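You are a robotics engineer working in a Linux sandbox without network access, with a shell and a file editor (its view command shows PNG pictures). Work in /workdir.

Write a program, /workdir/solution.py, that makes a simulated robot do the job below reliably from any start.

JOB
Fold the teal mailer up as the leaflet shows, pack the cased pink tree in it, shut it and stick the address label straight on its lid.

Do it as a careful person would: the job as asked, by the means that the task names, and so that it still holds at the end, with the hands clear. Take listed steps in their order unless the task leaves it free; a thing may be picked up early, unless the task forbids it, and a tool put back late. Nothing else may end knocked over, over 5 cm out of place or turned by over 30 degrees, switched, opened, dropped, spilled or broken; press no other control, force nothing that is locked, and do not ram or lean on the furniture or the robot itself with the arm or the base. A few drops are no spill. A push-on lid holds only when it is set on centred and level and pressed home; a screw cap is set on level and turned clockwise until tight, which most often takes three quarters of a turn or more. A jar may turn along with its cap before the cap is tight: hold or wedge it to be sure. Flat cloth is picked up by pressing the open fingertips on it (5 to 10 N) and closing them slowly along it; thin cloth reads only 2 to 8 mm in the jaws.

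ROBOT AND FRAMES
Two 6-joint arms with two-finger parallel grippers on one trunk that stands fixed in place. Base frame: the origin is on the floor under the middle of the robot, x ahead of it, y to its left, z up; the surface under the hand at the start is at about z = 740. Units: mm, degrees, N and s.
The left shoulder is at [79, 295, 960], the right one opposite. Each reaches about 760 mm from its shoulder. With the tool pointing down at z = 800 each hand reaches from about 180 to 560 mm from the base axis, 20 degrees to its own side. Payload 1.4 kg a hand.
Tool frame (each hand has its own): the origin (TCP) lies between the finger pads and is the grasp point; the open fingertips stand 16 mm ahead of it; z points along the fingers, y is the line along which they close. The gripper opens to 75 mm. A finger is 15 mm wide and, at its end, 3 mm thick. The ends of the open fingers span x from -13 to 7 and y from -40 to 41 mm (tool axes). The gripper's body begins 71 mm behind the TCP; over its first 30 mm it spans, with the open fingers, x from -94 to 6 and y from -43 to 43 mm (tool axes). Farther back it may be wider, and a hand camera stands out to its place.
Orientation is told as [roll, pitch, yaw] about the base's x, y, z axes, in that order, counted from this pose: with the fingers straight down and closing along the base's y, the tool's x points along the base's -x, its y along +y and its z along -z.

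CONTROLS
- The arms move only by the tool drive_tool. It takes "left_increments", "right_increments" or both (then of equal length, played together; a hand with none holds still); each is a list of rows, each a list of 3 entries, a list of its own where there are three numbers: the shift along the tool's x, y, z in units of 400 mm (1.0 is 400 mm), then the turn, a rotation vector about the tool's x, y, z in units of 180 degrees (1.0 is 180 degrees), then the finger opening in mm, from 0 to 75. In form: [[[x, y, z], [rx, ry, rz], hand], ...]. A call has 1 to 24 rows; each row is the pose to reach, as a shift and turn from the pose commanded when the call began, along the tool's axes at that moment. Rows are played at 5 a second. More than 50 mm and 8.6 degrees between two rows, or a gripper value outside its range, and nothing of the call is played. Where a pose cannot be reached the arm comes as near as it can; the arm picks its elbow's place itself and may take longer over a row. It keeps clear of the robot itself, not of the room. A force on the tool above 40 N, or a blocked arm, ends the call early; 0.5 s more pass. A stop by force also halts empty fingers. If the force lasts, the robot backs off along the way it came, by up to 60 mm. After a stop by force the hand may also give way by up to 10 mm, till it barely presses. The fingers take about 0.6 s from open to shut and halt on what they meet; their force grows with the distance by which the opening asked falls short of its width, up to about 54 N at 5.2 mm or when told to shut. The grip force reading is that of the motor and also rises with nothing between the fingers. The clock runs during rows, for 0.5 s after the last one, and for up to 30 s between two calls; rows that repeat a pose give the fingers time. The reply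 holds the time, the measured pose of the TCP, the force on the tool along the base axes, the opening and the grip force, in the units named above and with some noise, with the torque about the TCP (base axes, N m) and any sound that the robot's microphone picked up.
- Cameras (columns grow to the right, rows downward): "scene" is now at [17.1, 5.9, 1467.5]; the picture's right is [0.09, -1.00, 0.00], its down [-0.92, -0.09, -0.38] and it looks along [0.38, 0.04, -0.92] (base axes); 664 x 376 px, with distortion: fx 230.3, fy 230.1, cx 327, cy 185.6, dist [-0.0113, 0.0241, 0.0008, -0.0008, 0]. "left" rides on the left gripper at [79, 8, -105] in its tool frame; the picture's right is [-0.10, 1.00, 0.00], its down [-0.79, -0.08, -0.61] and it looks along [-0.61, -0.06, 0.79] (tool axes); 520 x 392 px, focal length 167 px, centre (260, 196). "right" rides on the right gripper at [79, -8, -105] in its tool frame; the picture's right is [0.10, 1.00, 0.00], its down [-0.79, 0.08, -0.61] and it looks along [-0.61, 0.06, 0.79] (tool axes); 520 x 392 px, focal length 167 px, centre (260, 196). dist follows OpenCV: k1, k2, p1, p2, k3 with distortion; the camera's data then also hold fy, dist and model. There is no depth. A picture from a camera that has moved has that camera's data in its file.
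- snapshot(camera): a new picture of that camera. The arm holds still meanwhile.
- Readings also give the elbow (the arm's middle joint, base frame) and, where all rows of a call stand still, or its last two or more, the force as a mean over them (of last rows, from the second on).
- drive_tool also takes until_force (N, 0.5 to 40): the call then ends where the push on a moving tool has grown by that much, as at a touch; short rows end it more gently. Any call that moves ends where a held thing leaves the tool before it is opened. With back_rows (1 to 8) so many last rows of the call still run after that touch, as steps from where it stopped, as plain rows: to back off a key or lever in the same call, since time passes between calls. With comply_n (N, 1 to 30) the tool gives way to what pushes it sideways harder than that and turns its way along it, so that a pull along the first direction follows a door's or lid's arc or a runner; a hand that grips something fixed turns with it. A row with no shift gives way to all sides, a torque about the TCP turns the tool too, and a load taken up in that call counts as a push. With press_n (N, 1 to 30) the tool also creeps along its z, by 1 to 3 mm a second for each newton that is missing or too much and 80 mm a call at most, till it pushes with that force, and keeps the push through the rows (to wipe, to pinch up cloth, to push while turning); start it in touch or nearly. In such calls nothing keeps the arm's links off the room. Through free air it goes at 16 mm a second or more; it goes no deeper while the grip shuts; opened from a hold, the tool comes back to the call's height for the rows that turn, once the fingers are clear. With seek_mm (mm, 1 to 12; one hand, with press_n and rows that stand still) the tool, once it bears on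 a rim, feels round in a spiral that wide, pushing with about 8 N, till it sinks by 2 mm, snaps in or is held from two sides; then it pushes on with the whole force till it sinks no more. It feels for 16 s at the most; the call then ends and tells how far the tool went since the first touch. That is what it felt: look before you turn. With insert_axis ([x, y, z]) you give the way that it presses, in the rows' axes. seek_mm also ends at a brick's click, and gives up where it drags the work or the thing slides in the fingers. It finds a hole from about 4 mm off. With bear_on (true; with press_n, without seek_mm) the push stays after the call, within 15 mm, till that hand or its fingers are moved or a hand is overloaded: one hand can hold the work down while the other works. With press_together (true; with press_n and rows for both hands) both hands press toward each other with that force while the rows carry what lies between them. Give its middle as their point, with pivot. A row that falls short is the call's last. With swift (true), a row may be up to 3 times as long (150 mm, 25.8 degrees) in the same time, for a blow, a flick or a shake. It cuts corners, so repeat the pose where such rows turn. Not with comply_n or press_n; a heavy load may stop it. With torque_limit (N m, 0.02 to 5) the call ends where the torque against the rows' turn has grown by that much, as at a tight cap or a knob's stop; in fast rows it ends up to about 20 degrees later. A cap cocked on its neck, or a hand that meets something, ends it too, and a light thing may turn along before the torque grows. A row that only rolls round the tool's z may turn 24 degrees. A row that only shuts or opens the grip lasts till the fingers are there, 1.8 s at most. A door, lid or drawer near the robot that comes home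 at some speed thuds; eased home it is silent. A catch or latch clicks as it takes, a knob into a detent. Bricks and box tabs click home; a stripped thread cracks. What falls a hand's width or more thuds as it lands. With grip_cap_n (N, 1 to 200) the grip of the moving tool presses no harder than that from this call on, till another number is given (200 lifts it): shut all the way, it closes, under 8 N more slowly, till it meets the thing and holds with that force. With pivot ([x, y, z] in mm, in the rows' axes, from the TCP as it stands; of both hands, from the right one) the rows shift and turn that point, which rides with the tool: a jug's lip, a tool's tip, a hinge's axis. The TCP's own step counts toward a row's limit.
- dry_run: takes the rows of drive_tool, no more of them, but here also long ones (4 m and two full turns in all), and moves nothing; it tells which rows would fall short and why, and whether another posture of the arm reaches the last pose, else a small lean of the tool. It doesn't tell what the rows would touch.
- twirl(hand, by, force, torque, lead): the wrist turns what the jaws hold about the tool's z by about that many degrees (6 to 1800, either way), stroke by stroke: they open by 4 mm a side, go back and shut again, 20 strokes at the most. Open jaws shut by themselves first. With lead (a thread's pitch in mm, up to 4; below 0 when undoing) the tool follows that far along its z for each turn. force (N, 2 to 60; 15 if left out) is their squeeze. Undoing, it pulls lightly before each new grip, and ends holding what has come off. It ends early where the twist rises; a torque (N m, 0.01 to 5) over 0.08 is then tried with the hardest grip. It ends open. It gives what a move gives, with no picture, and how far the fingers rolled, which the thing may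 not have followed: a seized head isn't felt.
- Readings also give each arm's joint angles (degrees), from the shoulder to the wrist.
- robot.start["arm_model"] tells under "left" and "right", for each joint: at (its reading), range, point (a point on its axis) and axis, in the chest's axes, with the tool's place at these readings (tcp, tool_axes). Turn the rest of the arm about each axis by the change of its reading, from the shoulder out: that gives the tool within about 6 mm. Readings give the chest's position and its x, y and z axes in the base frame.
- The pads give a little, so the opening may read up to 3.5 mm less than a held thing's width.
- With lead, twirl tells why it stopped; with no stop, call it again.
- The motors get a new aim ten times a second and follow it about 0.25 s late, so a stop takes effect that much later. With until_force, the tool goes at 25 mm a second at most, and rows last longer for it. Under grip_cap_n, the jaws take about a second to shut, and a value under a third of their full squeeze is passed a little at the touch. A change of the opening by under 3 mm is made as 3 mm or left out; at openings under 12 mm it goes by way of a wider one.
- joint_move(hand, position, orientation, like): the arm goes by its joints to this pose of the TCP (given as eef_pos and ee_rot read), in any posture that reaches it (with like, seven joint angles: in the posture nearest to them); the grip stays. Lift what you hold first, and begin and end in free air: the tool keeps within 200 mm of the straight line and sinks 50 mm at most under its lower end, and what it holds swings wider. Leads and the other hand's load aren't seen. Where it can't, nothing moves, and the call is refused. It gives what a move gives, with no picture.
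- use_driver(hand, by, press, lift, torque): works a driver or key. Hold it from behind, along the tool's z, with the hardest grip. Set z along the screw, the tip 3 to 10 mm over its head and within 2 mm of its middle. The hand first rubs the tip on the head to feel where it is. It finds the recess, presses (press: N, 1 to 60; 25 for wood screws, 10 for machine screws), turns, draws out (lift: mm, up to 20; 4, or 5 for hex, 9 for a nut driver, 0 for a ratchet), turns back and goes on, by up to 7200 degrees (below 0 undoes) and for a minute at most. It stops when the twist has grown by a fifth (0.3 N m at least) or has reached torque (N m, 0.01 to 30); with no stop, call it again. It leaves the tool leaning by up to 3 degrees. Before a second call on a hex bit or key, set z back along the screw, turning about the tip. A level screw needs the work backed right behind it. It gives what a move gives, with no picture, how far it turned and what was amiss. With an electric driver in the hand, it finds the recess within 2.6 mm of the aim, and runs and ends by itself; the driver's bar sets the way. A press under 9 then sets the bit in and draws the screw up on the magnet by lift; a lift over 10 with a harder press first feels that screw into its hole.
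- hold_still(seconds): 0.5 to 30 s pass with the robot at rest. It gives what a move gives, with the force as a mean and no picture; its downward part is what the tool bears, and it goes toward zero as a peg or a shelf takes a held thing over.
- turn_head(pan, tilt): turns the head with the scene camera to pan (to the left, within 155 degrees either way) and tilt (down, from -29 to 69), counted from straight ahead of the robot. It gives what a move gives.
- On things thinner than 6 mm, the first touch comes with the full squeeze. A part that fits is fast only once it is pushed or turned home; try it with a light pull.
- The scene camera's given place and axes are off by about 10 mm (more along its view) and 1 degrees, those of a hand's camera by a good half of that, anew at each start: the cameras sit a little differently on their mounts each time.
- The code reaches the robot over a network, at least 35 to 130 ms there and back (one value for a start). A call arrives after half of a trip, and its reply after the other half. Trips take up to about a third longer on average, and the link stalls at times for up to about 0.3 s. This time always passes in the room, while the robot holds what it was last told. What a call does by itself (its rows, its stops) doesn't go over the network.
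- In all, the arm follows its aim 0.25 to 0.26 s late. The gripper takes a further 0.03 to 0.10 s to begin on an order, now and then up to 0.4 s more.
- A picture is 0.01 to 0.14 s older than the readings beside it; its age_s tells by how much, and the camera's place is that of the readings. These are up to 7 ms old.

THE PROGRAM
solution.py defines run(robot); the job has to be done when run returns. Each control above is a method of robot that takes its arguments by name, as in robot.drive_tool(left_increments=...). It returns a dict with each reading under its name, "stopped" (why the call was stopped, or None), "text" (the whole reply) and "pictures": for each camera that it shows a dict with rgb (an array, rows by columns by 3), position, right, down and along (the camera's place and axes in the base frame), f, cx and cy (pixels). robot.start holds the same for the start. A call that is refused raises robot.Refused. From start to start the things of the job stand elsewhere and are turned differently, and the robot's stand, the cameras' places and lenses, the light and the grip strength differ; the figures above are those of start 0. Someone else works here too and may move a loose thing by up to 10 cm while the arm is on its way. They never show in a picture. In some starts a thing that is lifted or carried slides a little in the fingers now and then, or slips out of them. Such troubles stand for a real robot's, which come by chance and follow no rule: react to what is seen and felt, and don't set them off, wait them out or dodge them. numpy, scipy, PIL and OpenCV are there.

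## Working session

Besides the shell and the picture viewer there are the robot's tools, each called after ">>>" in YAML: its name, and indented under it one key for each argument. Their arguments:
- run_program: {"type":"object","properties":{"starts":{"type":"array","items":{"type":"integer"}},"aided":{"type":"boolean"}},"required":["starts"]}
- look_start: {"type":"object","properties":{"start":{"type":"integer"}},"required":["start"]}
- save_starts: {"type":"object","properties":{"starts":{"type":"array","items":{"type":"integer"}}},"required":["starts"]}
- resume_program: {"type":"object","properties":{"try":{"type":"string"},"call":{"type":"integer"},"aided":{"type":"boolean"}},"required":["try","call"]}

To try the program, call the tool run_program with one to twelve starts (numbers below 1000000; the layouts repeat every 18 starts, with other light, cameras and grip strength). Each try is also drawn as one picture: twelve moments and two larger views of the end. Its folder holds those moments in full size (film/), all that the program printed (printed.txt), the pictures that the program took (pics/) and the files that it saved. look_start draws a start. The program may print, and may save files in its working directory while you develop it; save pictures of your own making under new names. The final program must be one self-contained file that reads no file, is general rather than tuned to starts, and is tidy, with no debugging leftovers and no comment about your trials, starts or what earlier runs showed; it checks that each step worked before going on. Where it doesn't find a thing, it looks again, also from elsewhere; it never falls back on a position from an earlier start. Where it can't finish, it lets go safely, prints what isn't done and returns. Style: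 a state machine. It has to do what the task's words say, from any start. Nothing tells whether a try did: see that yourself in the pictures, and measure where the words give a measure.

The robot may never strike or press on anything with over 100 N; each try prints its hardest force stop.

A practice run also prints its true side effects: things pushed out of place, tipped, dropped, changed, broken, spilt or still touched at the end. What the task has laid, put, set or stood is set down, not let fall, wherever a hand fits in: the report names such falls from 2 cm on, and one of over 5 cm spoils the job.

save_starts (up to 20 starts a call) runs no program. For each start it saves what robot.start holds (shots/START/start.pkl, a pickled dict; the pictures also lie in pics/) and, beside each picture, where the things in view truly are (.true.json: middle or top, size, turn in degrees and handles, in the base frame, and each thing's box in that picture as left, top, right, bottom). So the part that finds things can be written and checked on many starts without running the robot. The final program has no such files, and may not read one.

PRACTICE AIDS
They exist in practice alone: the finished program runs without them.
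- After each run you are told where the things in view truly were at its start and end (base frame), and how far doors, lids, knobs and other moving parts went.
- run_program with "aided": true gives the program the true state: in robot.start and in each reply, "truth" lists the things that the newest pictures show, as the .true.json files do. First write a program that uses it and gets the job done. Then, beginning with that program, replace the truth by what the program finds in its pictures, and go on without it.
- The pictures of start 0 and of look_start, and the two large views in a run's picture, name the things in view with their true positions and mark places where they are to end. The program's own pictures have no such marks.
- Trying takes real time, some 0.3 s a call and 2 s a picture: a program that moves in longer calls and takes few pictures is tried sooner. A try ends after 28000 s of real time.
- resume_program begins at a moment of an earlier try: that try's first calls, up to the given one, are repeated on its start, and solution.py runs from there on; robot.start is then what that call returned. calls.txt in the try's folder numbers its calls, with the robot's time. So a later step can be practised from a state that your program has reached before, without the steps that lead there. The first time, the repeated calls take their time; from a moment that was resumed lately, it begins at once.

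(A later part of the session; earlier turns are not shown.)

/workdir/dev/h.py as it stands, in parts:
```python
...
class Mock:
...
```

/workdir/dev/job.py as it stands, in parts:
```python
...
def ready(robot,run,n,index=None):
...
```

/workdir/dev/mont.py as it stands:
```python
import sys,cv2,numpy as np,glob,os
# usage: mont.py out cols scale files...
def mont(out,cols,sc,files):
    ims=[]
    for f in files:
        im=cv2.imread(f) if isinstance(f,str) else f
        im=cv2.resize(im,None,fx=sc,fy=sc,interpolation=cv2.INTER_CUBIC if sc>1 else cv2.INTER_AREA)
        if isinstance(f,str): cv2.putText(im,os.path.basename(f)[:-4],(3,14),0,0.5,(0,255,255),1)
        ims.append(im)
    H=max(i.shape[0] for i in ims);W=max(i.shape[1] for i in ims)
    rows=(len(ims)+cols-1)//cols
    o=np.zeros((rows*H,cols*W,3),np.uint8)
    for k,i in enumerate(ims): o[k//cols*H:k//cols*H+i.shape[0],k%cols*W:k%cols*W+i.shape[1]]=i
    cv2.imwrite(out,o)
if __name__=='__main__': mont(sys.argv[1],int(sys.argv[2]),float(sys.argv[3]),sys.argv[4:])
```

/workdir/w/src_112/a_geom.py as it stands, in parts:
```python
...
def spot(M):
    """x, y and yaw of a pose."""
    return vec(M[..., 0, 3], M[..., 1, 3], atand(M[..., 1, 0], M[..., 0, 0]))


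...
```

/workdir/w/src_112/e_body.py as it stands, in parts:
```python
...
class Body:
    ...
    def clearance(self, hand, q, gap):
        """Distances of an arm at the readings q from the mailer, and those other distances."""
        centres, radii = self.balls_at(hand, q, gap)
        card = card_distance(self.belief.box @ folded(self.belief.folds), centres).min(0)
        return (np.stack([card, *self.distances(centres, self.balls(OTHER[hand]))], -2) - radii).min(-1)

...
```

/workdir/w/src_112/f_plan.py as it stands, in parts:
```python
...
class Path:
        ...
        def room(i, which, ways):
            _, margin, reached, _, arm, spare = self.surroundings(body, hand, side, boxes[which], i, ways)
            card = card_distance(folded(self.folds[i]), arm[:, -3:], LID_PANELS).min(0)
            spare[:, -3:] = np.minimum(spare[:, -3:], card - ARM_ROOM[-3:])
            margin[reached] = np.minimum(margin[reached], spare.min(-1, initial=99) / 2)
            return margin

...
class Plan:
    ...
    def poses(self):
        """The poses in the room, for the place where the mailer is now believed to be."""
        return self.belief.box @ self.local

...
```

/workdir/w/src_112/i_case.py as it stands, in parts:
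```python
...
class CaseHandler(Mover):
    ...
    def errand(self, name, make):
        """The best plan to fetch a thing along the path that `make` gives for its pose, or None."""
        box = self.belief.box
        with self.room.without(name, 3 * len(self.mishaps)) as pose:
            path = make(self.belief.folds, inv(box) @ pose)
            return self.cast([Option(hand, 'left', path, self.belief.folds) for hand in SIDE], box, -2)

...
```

View /workdir/w/a.png

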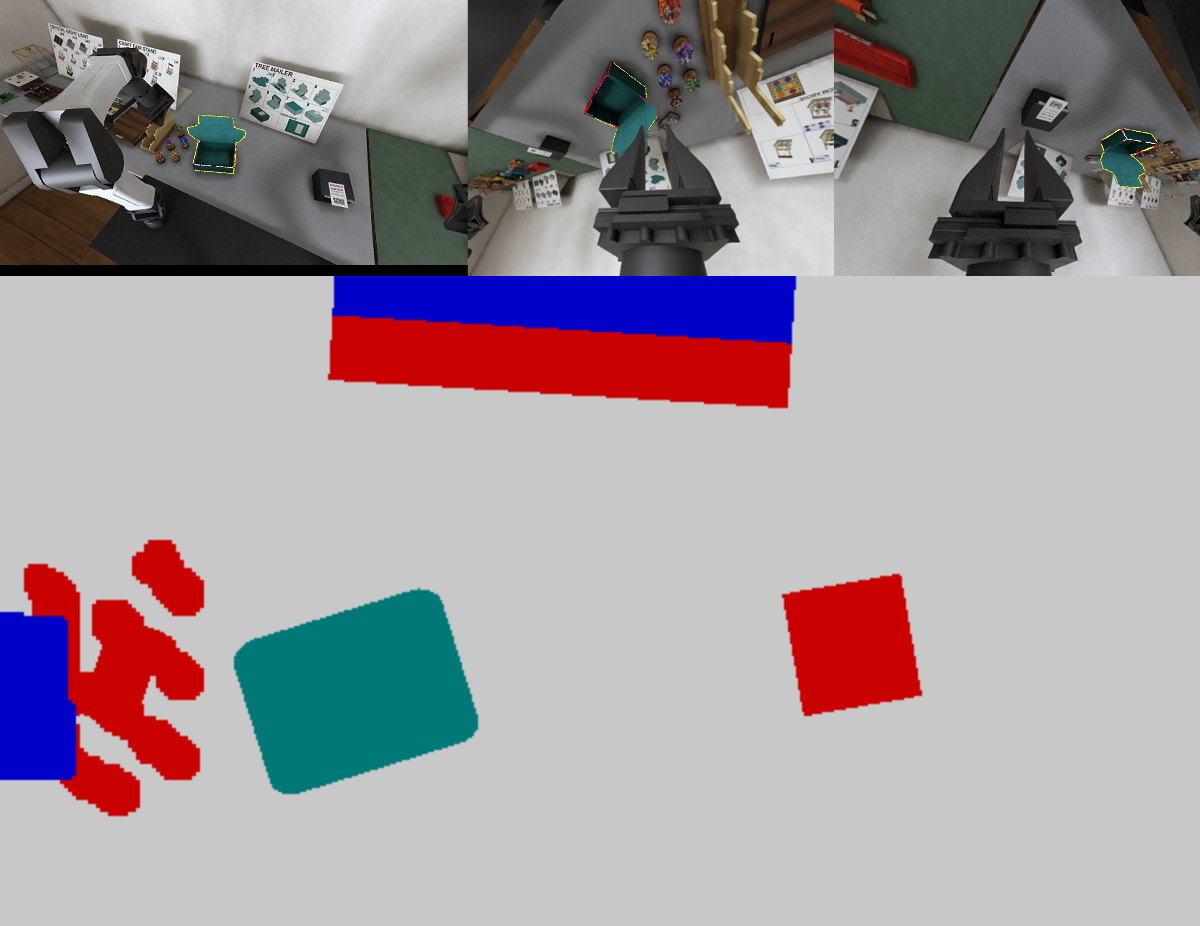

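```bash
cd /workdir; grep -A24 "bend the right wing" runs/112_start97/printed.txt | cut -c1-190 | head -40; awk '$1>=1436 && $1<=1470' runs/112_start97/log.txt | cut -c1-150; ls runs/112_start97/pics | tail -42 | grep png | tr '\n' ' '
```

```text
1012-1049 [22] bend the right wing: True | Rwing 88/87 | box 270 -113 21 est 275 -104 22 83s 469M
  spot [400. -80.  30.] 4s
1049-1049 [23] line the mailer up: TROUBLE |  | box 270 -113 21 est 275 -104 22 5s 469M
line the mailer up: no hand can move the mailer
   fit 1052 scene left right 0.59 737
  spot [380.   0.  30.] 4s
1052-1052 [23] line the mailer up: TROUBLE |  | box 270 -113 21 est 275 -105 22 5s 469M
line the mailer up: no hand can move the mailer
   fit 1055 scene left right 0.58 732
  spot [380.   0.  30.] 4s
1055-1055 [23] line the mailer up: TROUBLE |  | box 270 -113 21 est 275 -105 22 5s 469M
line the mailer up: no hand can move the mailer
   fit 1058 scene left right 0.59 737
  spot [380. -80.  30.] 2s
1058-1058 [24] shut the lid: TROUBLE |  | box 270 -113 21 est 275 -105 22 3s 469M
shut the lid: no hand can move the mailer
   fit 1061 scene left right 0.59 736
  use ll 3 [[-165, -10, 50], [-165, -10, 50]] hold tuck 30 -0 at [ 275. -105.   22.] 1s
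   fit 1064 right 0.58 201
   fit 1092 scene left right 0.57 708
1061-1092 [21] bend the left wing: True |  | box 271 -113 21 est 277 -105 22 75s 469M
  use rr 4 [[-105, 40, 10], [-105, 40, 10]] hold tuck 30 7 at [ 277. -105.   22.] 1s
   fit 1095 left 0.54 109
   fit 1125 scene left right 0.58 716
1092-1125 [22] bend the right wing: True | Rwing 94/87 | box 270 -112 20 est 275 -103 22 74s 469M
  spot [400. -80.  30.] 3s
1125-1125 [23] line the mailer up: TROUBLE |  | box 270 -112 20 est 275 -103 22 4s 469M
line the mailer up: no hand can move the mailer
   fit 1128 scene left right 0.58 723
  spot [380. -80.  30.] 2s
1128-1128 [24] shut the lid: TROUBLE |  | box 270 -112 20 est 275 -104 22 3s 469M
shut the lid: no hand can move the mailer
   fit 1131 scene left right 0.58 717
  use ll 3 [[-165, -10, 50], [-165, -10, 50]] hold tuck 30 -0 at [ 275. -104.   22.] 1s
   fit 1163 scene left right 0.56 699
1131-1163 [21] bend the left wing: True |  | box 274 -110 21 est 279 -102 22 65s 469M
  use rr 4 [[-105, 40, 10], [-105, 40, 10]] hold tuck 30 7 at [ 279. -102.   22.] 1s
   fit 1177 right 0.59 160
   fit 1195 scene left right 0.59 719
1163-1195 [22] bend the right wing: True |  | box 272 -109 20 est 277 -100 22 68s 469M
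1436 r [-217.6 -116.8 82.0] err [1.2 -0.1 1.0] rot [0 -0 0] F [-1 2 -2] gap 26>26.3 0N travel<take_label
1437 r [-218.3 -116.2 80.7] err [0.5 0.5 -0.3] rot [0 -0 0] F [-1 3 1] gap 26>26.3 0N settle<take_label
1438 r [-199.4 -124.0 75.1] err [-0.5 2.0 0.0] rot [0 1 0] F [-1 -0 -2] gap 26>26.3 0N take_label<label
1439 r [-203.9 -121.1 77.2] err [-5.0 4.9 2.2] rot [1 1 1] F [5 1 -10] gap 0>12.8 17N take_label<label
1440 r [-214.8 -116.8 151.0] err [2.1 0.7 0.9] rot [0 -1 0] F [-2 0 2] gap 0>0.2 56N take_label<label
1441 r [-13.5 -12.9 143.5] err [0.2 2.1 -0.1] rot [0 -0 0] F [-1 -0 -1] gap 0>0.2 57N travel<lay_label
1442 LOOK right 0.87 259 0.2s front 90/90 back 89/91 lid 93/91 tuck 86/89 Lfear ?/90 Lbear ?/90 Louter 90/90 Ltop 80/80 Linner 100/100 Lwing 94/89 Rfe
1443 r [-13.4 -13.7 103.5] err [0.4 1.3 -0.2] rot [0 0 0] F [-2 2 -1] gap 0>0.2 58N settle<lay_label
1444 r [-14.1 -14.6 103.8] err [-0.3 0.3 0.2] rot [0 0 0] F [-2 2 -0] gap 0>0.2 56N settle<lay_label
1445 r [-22.3 -13.8 82.6] err [2.5 1.2 17.2] rot [-1 -3 0] F [8 -3 -17] gap 0>0.2 57N lay_label<label
1446 l [178.8 481.2 278.9] err [-0.7 4.3 2.6] rot [-0 -0 -0] F [-1 -5 -2] gap 0>0.0 44N travel<approach
1447 l [23.0 -6.4 91.3] err [-1.0 3.4 0.1] rot [0 -0 0] F [3 -10 -1] gap 0>0.0 45N travel<approach
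1448 LOOK left 0.31 21 0.6s front 90/90 back 89/91 lid 93/91 tuck 87/89 Lfear ?/90 Lbear ?/90 Louter 90/90 Ltop 80/80 Linner 100/100 Lwing 94/89 Rfear
1449 LOOK scene 0.92 172 0.1s front 90/90 back 89/91 lid 93/91 tuck 87/89 Lfear ?/90 Lbear ?/90 Louter 90/90 Ltop 80/80 Linner 100/100 Lwing 94/89 Rfe
1450 l [22.4 -15.6 77.4] err [-1.6 3.9 -0.4] rot [0 -0 -0] F [3 -11 -1] gap 0>0.0 44N settle<approach
1451 l [23.5 -17.3 69.5] err [-0.4 2.2 3.7] rot [-0 -1 -0] F [2 -10 -3] gap 0>0.0 44N hold<lay_label
1452 l [26.1 -15.0 66.8] err [2.1 4.4 1.0] rot [-0 -1 0] F [4 -13 -8] gap 0>0.0 44N bear<hold
1453 r [-22.0 -14.3 82.4] err [5.8 0.7 22.2] rot [-2 -5 1] F [6 -3 -13] gap 12>11.5 0N lay_label<label
1454 r [-42.1 -15.5 81.5] err [13.7 -0.5 22.3] rot [-3 -6 2] F [-3 -0 -9] gap 12>11.7 0N lay_label<label
1455 r [-72.2 -14.5 82.3] err [0.7 0.5 2.1] rot [-1 -0 0] F [-1 1 -5] gap 12>12.1 0N lay_label<label
1456 l [24.4 -11.0 80.9] err [-1.0 4.2 -0.9] rot [0 -0 -0] F [3 -8 1] gap 0>0.0 43N let_go<leave
1457 l [180.8 479.6 259.2] err [-0.4 4.2 -0.7] rot [-0 -0 -0] F [3 -6 4] gap 0>0.0 44N travel<park
1458 r [-239.2 -248.6 261.7] err [2.2 1.9 1.6] rot [-0 -1 0] F [-0 -4 3] gap 12>12.1 0N travel<park
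1461 r [-182.4 -132.8 138.4] err [1.5 0.9 3.4] rot [0 -1 0] F [1 -0 -2] gap 12>12.1 0N travel<see_label
1462 r [-182.3 -132.5 138.4] err [1.6 1.2 3.4] rot [0 -1 0] F [1 -0 -2] gap 75>74.9 0N travel<see_label
1464 r [-239.0 -250.0 261.8] err [2.4 0.6 1.6] rot [-0 -0 0] F [-1 -2 -0] gap 75>74.9 0N travel<park
1467 LOOK scene left right 0.70 555 2.2s front 90/90 back ?/91 lid 93/91 tuck ?/89 Lfear ?/90 Lbear ?/90 Louter ?/90 Ltop ?/80 Linner ?/100 Lwing ?/89
1469 r [-235.5 -124.2 137.3] err [2.2 -3.8 2.2] rot [-0 -1 0] F [-0 9 -3] gap 75>74.9 0N travel<see_label
906_right.png 913_scene.png 914_left.png 915_right.png 916_scene.png 917_scene.png 919_left.png 937_scene.png 938_left.png 939_right.png 942_right.png 956_scene.png 957_left.png 958_right.png 964_left.png 981_scene.png 982_left.png 983_right.png 984_scene.png 987_right.png 996_left.png 
```

```bash
cd /workdir; grep -n "" runs/112_start97/printed.txt | tail -32 | cut -c1-170; ls runs/112_start97/pics | grep png | sort -n | awk -F_ '$1>1385 && $1<1460' | tr '\n' ' '; ls runs/112_start97/film
```

```text
151:   fit 1321 left 0.38 81
152:   fit 1335 right 0.56 156
153:   fit 1353 scene left right 0.58 715
154:1318-1353 [22] bend the right wing: True |  | box 271 -107 21 est 275 -98 23 75s 469M
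155:  spot [400. -80.  30.] 4s
156:   fit 1357 left 0.52 71
157:   fit 1358 scene 0.59 60
158:  advance 1374 5 False [335. -81.  29.] 35s
159:   fit 1380 left 0.48 126
160:  advance 1397 3 True [400. -80.  30.] 32s
161:   fit 1401 scene left right 0.59 678
162:1353-1401 [23] line the mailer up: True |  | box 397 -95 28 est 402 -82 30 85s 469M
163:  use ll 14 [[-90, -40, -23], [-90, -40, 1]] at [402. -82.  30.] 0s
164:1401-1430 [24] shut the lid: True | back ?/91 lid 93/91 tuck ?/89 | box 397 -95 28 est 403 -83 30 59s 469M
165:   fit 1448 left 0.31 21
166:1430-1459 [25] lay the label on the lid: False | tuck 86/89 | est 403 -82 30 94s 469M
167:1459-1463 [25] lay the label on the lid: TROUBLE |  | est 403 -82 30 3s 469M
168:lay the label on the lid: no hand can bring the label
169:1467-1476 [25] lay the label on the lid: False |  | est 402 -82 30 11s 469M
170:1476-1477 [25] lay the label on the lid: TROUBLE |  | est 402 -82 30 1s 469M
171:lay the label on the lid: the left hand cannot reach its place
172:1480-1481 [25] lay the label on the lid: TROUBLE |  | est 402 -83 30 2s 469M
173:lay the label on the lid: the left hand cannot reach its place
174:1484-1485 [25] lay the label on the lid: TROUBLE |  | est 402 -83 30 2s 469M
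175:lay the label on the lid: the left hand cannot reach its place
176:1488-1489 [25] lay the label on the lid: TROUBLE |  | est 402 -83 30 2s 469M
177:lay the label on the lid: the left hand cannot reach its place
178:1492-1493 [25] lay the label on the lid: TROUBLE |  | est 402 -83 30 2s 469M
179:lay the label on the lid: the left hand cannot reach its place
180:1496-1497 [25] lay the label on the lid: TROUBLE |  | est 402 -83 30 2s 469M
181:lay the label on the lid: the left hand cannot reach its place
182:Not done: lay the label on the lid; press the label down
1390_right.png 1396_scene.png 1397_left.png 1398_right.png 1402_left.png 1403_scene.png 1421_scene.png 1422_left.png 1423_right.png 1425_left.png 1426_scene.png 1444_scene.png 1445_left.png 1446_right.png 1449_left.png 00_0s.png
01_704s.png
02_1259s.png
03_1863s.png
04_2140s.png
05_2350s.png
06_2448s.png
07_2588s.png
08_2613s.png
09_2619s.png
10_2622s.png
11_2625s.png
```

```bash
cd /workdir; P=runs/112_start97/pics; ls $P | grep png | sort -n | awk -F_ '$1>1340 && $1<1392' | tr '\n' ' '; python3 - <<'E'
import cv2,sys,glob
sys.path.insert(0,'dev'); from mont import mont
P='runs/112_start97/pics/'
fs=sorted(glob.glob(P+'*.png'),key=lambda f:int(f.split('/')[-1].split('_')[0]))
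fs=[f for f in fs if 1340<int(f.split('/')[-1].split('_')[0])<1392]
mont('w/a.png',4,0.75,fs[-12:])
E
```

```text
1344_left.png 1355_left.png 1361_scene.png 1362_left.png 1363_right.png 1366_left.png 1367_scene.png 1380_right.png 1390_right.png 
```

View /workdir/w/a.png

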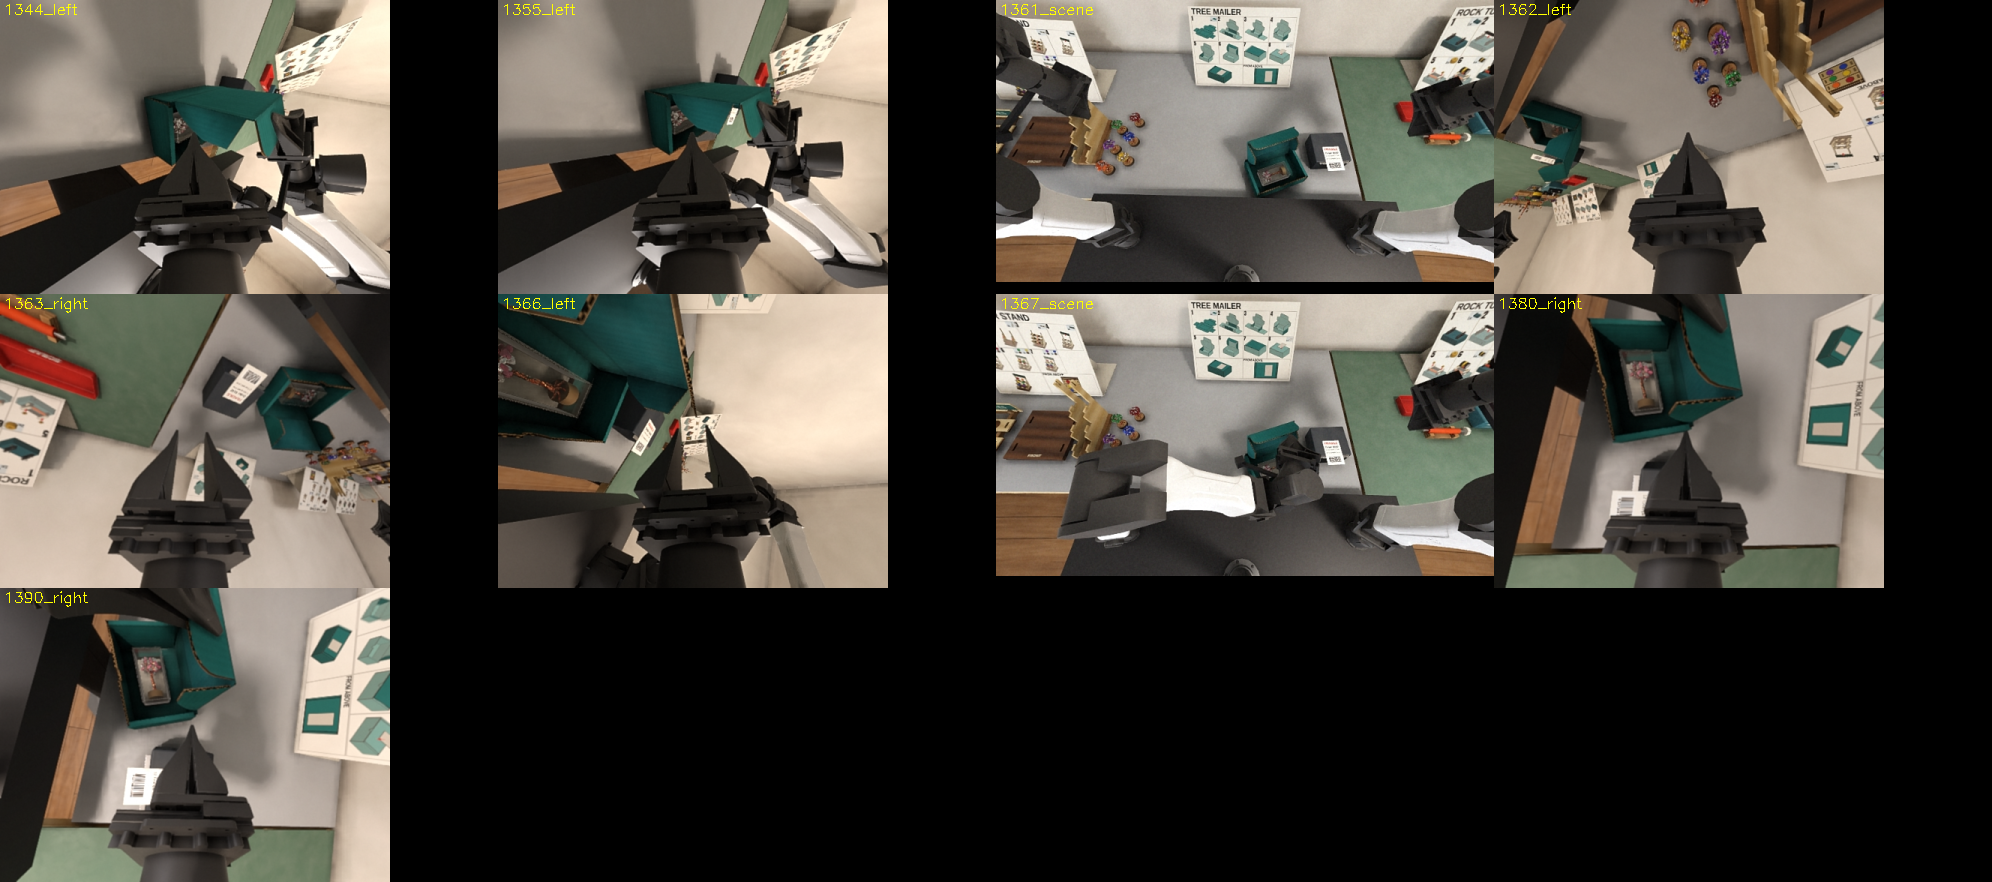

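```bash
cd /workdir; python3 - <<'E'
import cv2,sys,glob
sys.path.insert(0,'dev'); from mont import mont
P='runs/112_start97/pics/'
fs=sorted(glob.glob(P+'*.png'),key=lambda f:int(f.split('/')[-1].split('_')[0]))
print([f.split('/')[-1][:-4] for f in fs[-40:]])
E
python3 dev/mont.py w/a.png 2 0.7 runs/112_start97/fit1442.jpg runs/112_start97/fit1448.jpg runs/112_start97/fit1449.jpg runs/112_start97/film/11_2625s.png
```

```text
['1475_right', '1476_scene', '1479_right', '1487_right', '1493_left', '1494_scene', '1504_scene', '1505_scene', '1508_right', '1510_scene', '1511_left', '1512_right', '1513_scene', '1515_right', '1517_scene', '1520_left', '1522_scene', '1523_scene', '1524_left', '1525_right', '1526_scene', '1527_scene', '1528_left', '1529_right', '1530_scene', '1531_scene', '1532_left', '1533_right', '1534_scene', '1535_scene', '1536_left', '1537_right', '1538_scene', '1539_scene', '1540_left', '1541_right', '1542_scene', '1543_scene', '1544_left', '1545_right']
```

View /workdir/w/a.png

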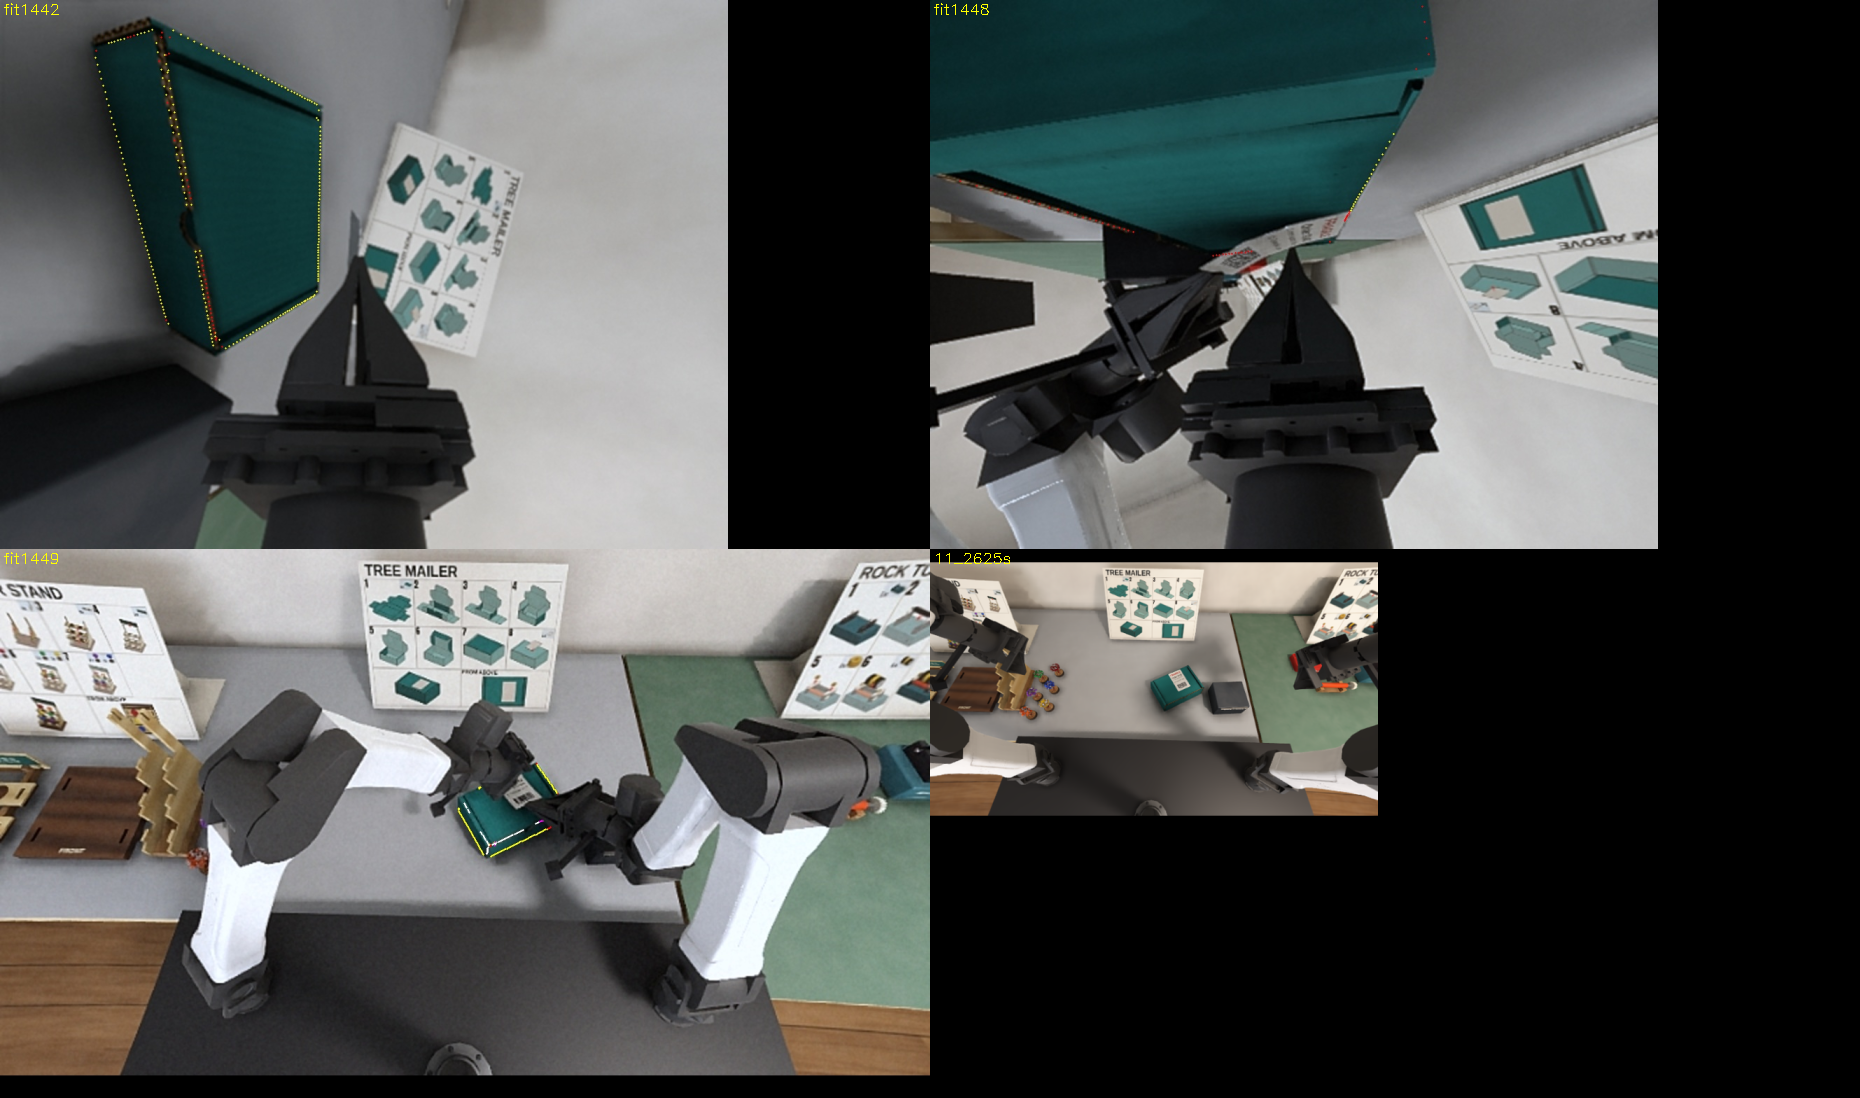

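```bash
cd /workdir; for d in runs/10[67]_* runs/11[012]_*; do [ -f $d/log.txt ] && grep -q take_label $d/log.txt && { echo $d $(grep -E " (take|lay)_label<label" $d/log.txt | sed -n '2p;4p' | sed -E 's/rot \[[^]]*\]//; s/ (take|lay)_label<label//' | cut -d' ' -f2- | tr '\n' '|'); }; done | cut -c6-220; python3 - <<'E'
import sys,glob,pickle; sys.path.insert(0,'/workdir/dev')
from job import *
for d in sorted(glob.glob('/workdir/runs/112_*')):
    r=d.split('/')[-1]; L=[l for l in open(d+'/printed.txt') if '[25]' in l]
    if not L: continue
    b=ready(Mock(),r,int(L[0].split('-')[0])); p=b.errand('feeder',label_path)
    M=inv(b.room.feeder)@p.poses[1]; print(r,p.hand,'slant',round(-np.degrees(np.arcsin(M[2,2]))),'slope',round(-np.degrees(np.arcsin(p.poses[4][2,2]))),'slack',round(p.slack),spot(b.room.feeder).round(),spot(b.belief.box).round(), 'with feeder',round(min(b.clearance(p.hand,p.q[3:],0)[:,1])))
E
```

```text
106_start1 r [-164.7 -232.0 85.3] err [3.2 -3.3 10.3] F [3 -3 -6] gap 0>0.4 53N|r [-20.8 -15.8 70.4] err [4.0 -0.8 5.1] F [-2 -1 -2] gap 0>0.4 53N|
106_start14 r [75.6 -330.0 80.9] err [1.1 -0.9 5.9] F [4 -1 -2] gap 0>0.4 25N|r [-24.5 -14.7 67.8] err [0.4 0.3 2.4] F [2 2 -6] gap 0>0.4 25N|
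106_start6 r [28.8 -328.5 80.5] err [5.1 3.5 5.5] F [1 -5 3] gap 0>0.4 10N|r [-20.5 -11.4 66.9] err [4.3 3.6 1.5] F [-3 -8 11] gap 0>0.4 11N|
107_start25
107_start27 r [-78.9 -194.2 79.5] err [-0.1 -1.6 4.5] F [5 -1 5] gap 0>0.5 17N|r [-24.1 -16.2 69.3] err [0.8 -1.2 4.0] F [4 2 -5] gap 0>0.5 18N|
111_start39 r [-140.9 -278.1 80.3] err [2.8 -1.1 5.3] F [1 -1 4] gap 0>0.4 23N|r [-23.8 -15.0 67.5] err [1.1 0.0 2.2] F [1 2 -1] gap 0>0.4 23N|
112_start22 r [-131.3 -233.3 82.9] err [3.6 0.6 7.9] F [2 0 -8] gap 0>0.3 27N|r [-25.2 -13.7 69.9] err [-0.3 1.3 4.5] F [3 -1 -9] gap 0>0.3 27N|
112_start23 r [-113.2 -264.6 81.6] err [-0.4 -0.4 6.7] F [3 -4 -4] gap 0>0.4 11N|r [-26.6 -14.0 67.5] err [-1.7 1.0 2.1] F [3 -3 -6] gap 0>0.4 11N|
112_start26 r [81.2 -228.1 81.7] err [0.5 -2.2 6.8] F [6 0 1] gap 0>0.3 17N|r [-21.2 -16.4 69.8] err [3.6 -1.4 4.4] F [1 3 -0] gap 0>0.3 16N|
112_start28 r [-235.8 -285.3 84.1] err [3.3 2.3 9.2] F [3 -4 -12] gap 0>0.5 32N|r [-25.9 -9.7 70.3] err [-1.0 5.3 4.9] F [3 -3 -8] gap 0>0.5 32N|
112_start54 r [47.8 -205.7 82.3] err [0.8 1.0 7.3] F [6 -2 -4] gap 0>0.3 19N|r [-27.0 -13.7 68.7] err [-2.2 1.3 3.4] F [6 1 -6] gap 0>0.3 19N|
112_start70 r [-49.2 -231.2 88.0] err [0.9 1.7 6.3] F [4 -3 -11] gap 0>0.4 17N|r [-39.9 -10.4 79.0] err [-2.1 0.6 4.3] F [6 2 -12] gap 0>0.4 17N|
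112_start97 r [-203.9 -121.1 77.2] err [-5.0 4.9 2.2] F [5 1 -10] gap 0>12.8 17N|r [-22.3 -13.8 82.6] err [2.5 1.2 17.2] F [8 -3 -17] gap 0>0.2 57N|
112_start22 left slant 28 slope 38 slack 7 [ 393. -258.   10.] [372.   4.  28.] with feeder 96
112_start23 right slant 25 slope 28 slack 13 [ 570. -322.   16.] [410. -75.  50.] with feeder 75
112_start26 right slant 25 slope 45 slack 9 [ 569. -283.   18.] [ 388. -103.   19.] with feeder 136
112_start28 right slant 32 slope 27 slack 4 [ 427. -355.   -4.] [403.  22.  40.] with feeder 69
112_start54 right slant 25 slope 36 slack 3 [ 550. -189.   15.] [381. -41.  30.] with feeder 105
112_start70 right slant 25 slope 36 slack 3 [ 500. -269.    6.] [383. -42.  30.] with feeder 84
112_start97 right slant 55 slope 27 slack 2 [ 321. -287.    8.] [403. -83.  30.] with feeder -29
```

```bash
cd /workdir; wc -l src/*; cat src/l_job.py
```

```text
      0 src/__pycache__
    237 src/a_geom.py
    102 src/b_mailer.py
    311 src/c_sight.py
    100 src/d_belief.py
    193 src/dd_room.py
    354 src/e_body.py
    226 src/f_plan.py
    302 src/g_paths.py
    333 src/h_hands.py
      7 src/head.txt
    123 src/i_case.py
    210 src/j_mover.py
     82 src/k_label.py
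    303 src/l_job.py
   2883 total
from collections import Counter
from functools import partial
from k_label import *

# ---------------------------------------------------------------------------
# The state machine
# ---------------------------------------------------------------------------

SHUT = {'lid': 90.5, 'back': 90.5, 'tuck': 89, 'left wing': 89, 'right wing': 89}


def on_side(side, angles):
    """Crease angles that are written for the left side, by their names on this one."""
    return {PANELS[SAME_SIDE[side][INDEX[name]]].name: angle for name, angle in angles.items()}


class State:
    """A state's work tells whether it has succeeded; then the next state follows. Otherwise the machine stays,
    or goes back to do the states named in `redo` once more, until the state's tries are used up. From a sequel
    it goes back to the fold before, if that has come undone."""

    def __init__(self, name, work, tries=9, redo=(), sequel=False, optional=False):
        self.name, self.work, self.tries = name, work, tries
        self.redo, self.sequel, self.optional = redo, sequel, optional


class Fold(State):
    """A hand acts along a path until the first crease of those that it leaves bent has come far enough
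    (with `watched`, the sum of so many). Firm creases stay as they are from then on."""

    def __init__(self, name, makers, act, leaves, enough, side=None, holds=(), watched=1, firm=False, **more):
        super().__init__(name, self.fold, **more)
        self.makers, self.act, self.leaves, self.enough = makers, act, leaves, enough
        self.sides, self.holds, self.watched, self.firm = [side] if side else list(SIDE), holds, watched, firm

    def outcome(self, side=None):
        return on_side(side or self.sides[0], self.leaves)

    def reached(self, folds):
        return sum(folds[INDEX[name]] for name in list(self.outcome())[:self.watched]) >= self.enough

    def options(self, folds):
        paths = [(side, make(folds[SAME_SIDE[side]])) for side in self.sides for make in self.makers]
        return [Option(side, side, path, folds, self.holds) for side, path in paths if path]

    def fold(self, job):
        belief = job.belief
        if self.reached(belief.folds) and self.name not in job.redo:
            return True
        job.redo.discard(self.name)
        plan = job.arrange(lambda: self.options(belief.folds), job.outlook())
        hoped = self.outcome(plan.side)
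        before = {name: belief.fold(name) for name in hoped}
        bends = plan.path.folds.max(0)[SAME_SIDE[plan.side]]
        sprung = {name: max(before[name], rest_angle(bends[INDEX[name]])) for name in hoped}
        if not self.firm:
            crease = PANELS[SAME_SIDE[plan.side][plan.path.crease]].name
            hoped[crease] = min(hoped[crease], sprung[crease])
        job.doubts = [before, {name: (before[name] + hoped[name]) / 2 for name in hoped}, sprung, hoped]
        if plan.holder:
            job.hold(plan.holder)
        with job.trying(plan):
            felt = self.act(job, plan)
        for name, angle in (sprung if felt is False else hoped).items():
            belief.expect_fold(name, angle, 1 if felt else 6)
        belief.expect_box(job.drift(plan.holder) @ belief.box if plan.holder else None, 2, 1.2)
        guesses = [] if felt else job.doubts[:3] + job.doubts[3:] * (felt is False)
        job.look(plan.hand, guesses=guesses)
        if plan.holder:
            with suppress(Trouble):
                job.park(plan.hand)
            job.leave(plan.holder)
        if self.firm and felt is not False and self.reached(belief.folds):
            guesses = []
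            for name, angle in hoped.items():
                belief.lock_fold(name, angle)
        job.review(guesses)
        job.doubts = []
        return self.reached(belief.folds)


class Job(Labeller):
    def __init__(self, robot):
        super().__init__(robot)
        self.index, self.failures, self.doubts, self.redo = 0, Counter(), [], set()

    def run(self):
        while self.index < len(STATES):
            state = STATES[self.index]
            try:
                worked = state.work(self)
            except Trouble as trouble:
                print(f'{state.name}: {trouble}')
                worked = False
                self.recover()
            if not worked:
                self.failures[state.name] += 1
                self.mishaps.append(spot(self.belief.box))
            spent = self.failures[state.name] >= state.tries
            if worked or spent and state.optional:
                self.index, self.shunned, self.mishaps = self.index + 1, [], []
            elif spent:
                print('Not done:', '; '.join(state.name for state in STATES[self.index:]))
                return
            elif state.redo:
                self.index, self.redo = [state.name for state in STATES].index(state.redo[0]), set(state.redo)
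            elif state.sequel and not STATES[self.index - 1].reached(self.belief.folds):
                self.index -= 1
        print('The mailer is folded, packed, shut and labelled.')

    def recover(self):
        """Let go, first with the hand that presses less, and see how things stand."""
        for hand in sorted(SIDE, key=lambda hand: -self.arms[hand].force[2]):
            self.back_off(hand)
            with suppress(Trouble):
                self.park(hand)
        self.belief.expect_box(None, 6, 4)
        with suppress(Trouble):
            self.review(self.doubts)
        self.doubts = []

    def outlook(self):
        """The options of the next few folds, for the creases as they will then stand."""
        folds = self.belief.folds
        for i, state in enumerate(STATES[self.index:self.index + 6]):
            if isinstance(state, Fold) and not state.reached(folds):
                if i:
                    yield state.options(folds)
                folds = creased(folds, **state.outcome())

    def mount_cameras(self):
        """Find where the hands' cameras sit."""
        for hand, s in SIDE.items():
            arm, best = self.arms[hand], 0
            for y, pitch in ((250, -45), (150, -25), (330, -10)):
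                if best < 0.8:
                    self.travel(hand, posed((420, s * y, 1020), pitch=pitch))
                    shots = []
                    for gap in (0, 40, 75):
                        self.grip(hand, gap)
                        shots.append((self.snapshot(hand), arm.opening))
                    mount, share = fit_mount(arm.given_mount, shots)
                    if share > best:
                        arm.mount, best = mount, share
            self.park(hand)
            if best < 0.5:
                return False
        return True

    def survey(self):
        """Find the mailer, and look at it from many sides, which shows how the arms truly stand."""
        view, camera = self.overview()
        self.room = Room(view, camera)
        self.belief.expect_box(find_mailer(view, camera, self.belief.folds, self.both_arms()), 8, 4)
        if not self.look(views={'scene': view}).good:
            return False
        middle = apply(self.belief.box, (30, 0, 0))
        for hand, s in SIDE.items():
            for x, y, z, yaw, pitch, roll in ((20, 60, 150, -20, -10, 0), (-20, 60, 110, -80, -15, 20),
                                              (0, 30, 100, -80, -15, -25), (20, 40, 90, 30, -10, -20),
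                                              (30, 0, 80, -20, -30, 25), (-40, 90, 90, -120, 0, 0)):
                poses = posed(middle + (x, s * y, z) + grid((0, 50, 100), (0, s * 70), (0, 40)), s * yaw, pitch, s * roll)
                q = self.belief.joints(hand, poses)
                fine = (joint_margin(q) > 5) & (self.clearance(hand, q, 75).min(-1) > 15)
                if fine.any():
                    self.travel(hand, poses[fine.argmax()], 75)
                    self.look(hand)
            self.park(hand)
        self.review()
        self.room = Room(*self.overview())
        for name in FINDERS:
            if getattr(self.room, name) is None:
                self.seek(name)
        return self.room.tree is not None and self.room.feeder is not None

    def clear_table(self):
        """Set the case aside, if that makes room for the work."""
        if self.room.tree is None and not self.seek('tree'):
            return False
        places = self.lay_bys()
        self.set_aside(places[self.remoteness(places) > self.remoteness(self.room.tree) + 50])
        return True

    def seat_side(self, side):
        """A side that has closed without a click is pressed home."""
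        if not self.clicked:
            plan = self.arrange(lambda: [Option(hand, side, side_press(self.folds(side)), self.belief.folds)
                                         for hand in SIDE])
            with self.trying(plan):
                self.press_home(plan)
            self.belief.expect_box(None, 2, 1)
            self.review()
        seated, self.clicked = self.clicked, False
        if seated:
            for name, angle in on_side(side, CLOSED_SIDE).items():
                self.belief.lock_fold(name, angle)
        return seated

    def packed(self):
        view, camera = self.overview()
        near = spot(self.belief.box @ PACKED) + grid(*2 * [np.arange(-24, 25, 8)], (-10, 0, 10, 170, 180, 190))
        return TREE_IN_MAILER.find(Tints(view), camera, near) is not None

    def pack(self):
        """A case that will not go in from where it lies is first brought to a handier place."""
        if not self.packed():
            if not self.seek('tree'):
                return False
            if len(self.mishaps) % 2:
                places = self.lay_bys()
                self.set_aside(places[np.argsort(norm(places[:, :2, 3] - HANDY))])
            path = partial(case_path, target=PACKED)
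            self.arrange(lambda: self.deliveries('tree', path, 2, self.belief.folds), self.outlook())
            self.move_case(self.belief.box @ PACKED)
            self.belief.expect_box(None, 2, 1)
            self.review()
        self.room.tree = None
        return self.packed()

    def line_up(self):
        """Once it is shut the mailer cannot be steered, so it has to lie well for the label too."""
        def jobs():
            shut = creased(self.belief.folds, **SHUT)
            return STATES[self.index + 1].options(self.belief.folds), self.deliveries('feeder', label_path, 3, shut)

        def fine():
            return all(self.cast(options, self.belief.box, -0.5) for options in jobs())

        if not fine():
            first, second = jobs()
            self.bring(self.best_spot(first, [second]))
        return fine()

    def label_on_lid(self):
        view, camera = self.overview()
        near = spot(self.belief.box @ STUCK) + grid(*2 * [np.arange(-32, 33, 8)], np.arange(-20, 21, 10))
        return LABEL_ON_LID.find(Tints(view), camera, near) is not None

    def label(self):
        if not self.label_on_lid():
            seen = self.see_label()
            if seen is None:
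                self.seek('feeder')
                return False
            self.room.feeder = seen
            plan = self.errand('feeder', label_path)
            if plan is None:
                raise Trouble('no hand can bring the label')
            with self.trying(plan):
                self.take_label(plan)
                self.lay_label(plan)
        return self.label_on_lid()

    def smooth(self):
        folds = self.belief.folds
        plan = self.cast([Option(hand, 'left', dab_path(folds), folds) for hand in SIDE], self.belief.box, -2)
        if plan is None:
            return False
        with self.trying(plan):
            self.dab(plan)
        self.review()
        return self.label_on_lid()


def back_rolls(last):
    """A maker for rolls of the back wall up to an angle, while that is a gain."""
    return lambda folds: back_roll(folds, last) if rest_angle(last) > folds[INDEX['back']] + 12 else None


ANY_HOLD = [partial(fingertip_hold, gap=gap) for gap in (64, 44, 0)] + [front_hold]
CLOSED_SIDE = {'left inner': 100, 'left top': 80, 'left outer': 89.6, 'left front ear': 89.5, 'left back ear': 89.5,
               'front': 89, 'back': 85.5}
STATES = [
    State('find where the cameras sit', Job.mount_cameras, tries=2),
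    State('survey the table', Job.survey),
    State('make room', Job.clear_table, tries=3, optional=True),
    *[Fold(f'lift the {side} edge', [side_pinch], Job.pinch, {'left inner': 24}, 14, side) for side in SIDE],
    Fold('crease the front wall', [front_pinch], Job.pinch, {'front': 40}, 31, holds=ANY_HOLD),
    Fold('raise the front wall', [front_roll], Job.roll, {'front': 79}, 66, sequel=True),
    Fold('crease the back wall', [back_pinch], Job.pinch, {'back': 12}, 8, holds=ANY_HOLD),
    Fold('raise the back wall', [back_rolls(last) for last in (138, 126, 114)], partial(Job.roll, stiffness=3.4),
         {'back': 74, 'lid': 3, 'left wing': 5}, 52, holds=ANY_HOLD, sequel=True),
    *[Fold(f'fold in the {side} {wall} ear', [partial(ear_poke, wall=wall)], partial(Job.poke, stiffness=1.7),
           {f'left {wall} ear': 79}, 66, side, ANY_HOLD) for side in SIDE for wall in ('back', 'front')],
    *[state for side in SIDE for state in (
        Fold(f'crease the top of the {side} side', [top_roll], Job.roll_top,
             {'left top': 52, 'left inner': 20, 'left outer': 24}, 54, side, [front_hold], watched=2),
        Fold(f'close the {side} side', [side_close], Job.close_side, CLOSED_SIDE, 92, side, [side_hold], firm=True),
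        State(f'press the {side} side home', partial(Job.seat_side, side=side), redo=[f'close the {side} side']))],
    State('pack the tree', Job.pack, tries=10),
    Fold('bend the tuck flap', [tuck_poke], partial(Job.poke, stiffness=3.5), {'tuck': 70}, 52, holds=[wing_hold],
         firm=True),
    *[Fold(f'bend the {side} wing', [wing_poke], partial(Job.poke, stiffness=3), {'left wing': 87}, 76, side,
           [tuck_hold], firm=True) for side in SIDE],
    State('line the mailer up', Job.line_up, tries=3, optional=True),
    Fold('shut the lid', [lid_close], Job.close_lid, SHUT, 82, firm=True,
         redo=['bend the left wing', 'bend the right wing']),
    State('lay the label on the lid', Job.label),
    State('press the label down', Job.smooth)]


def run(robot):
    Job(robot).run()wc: src/__pycache__: Is a directory
```

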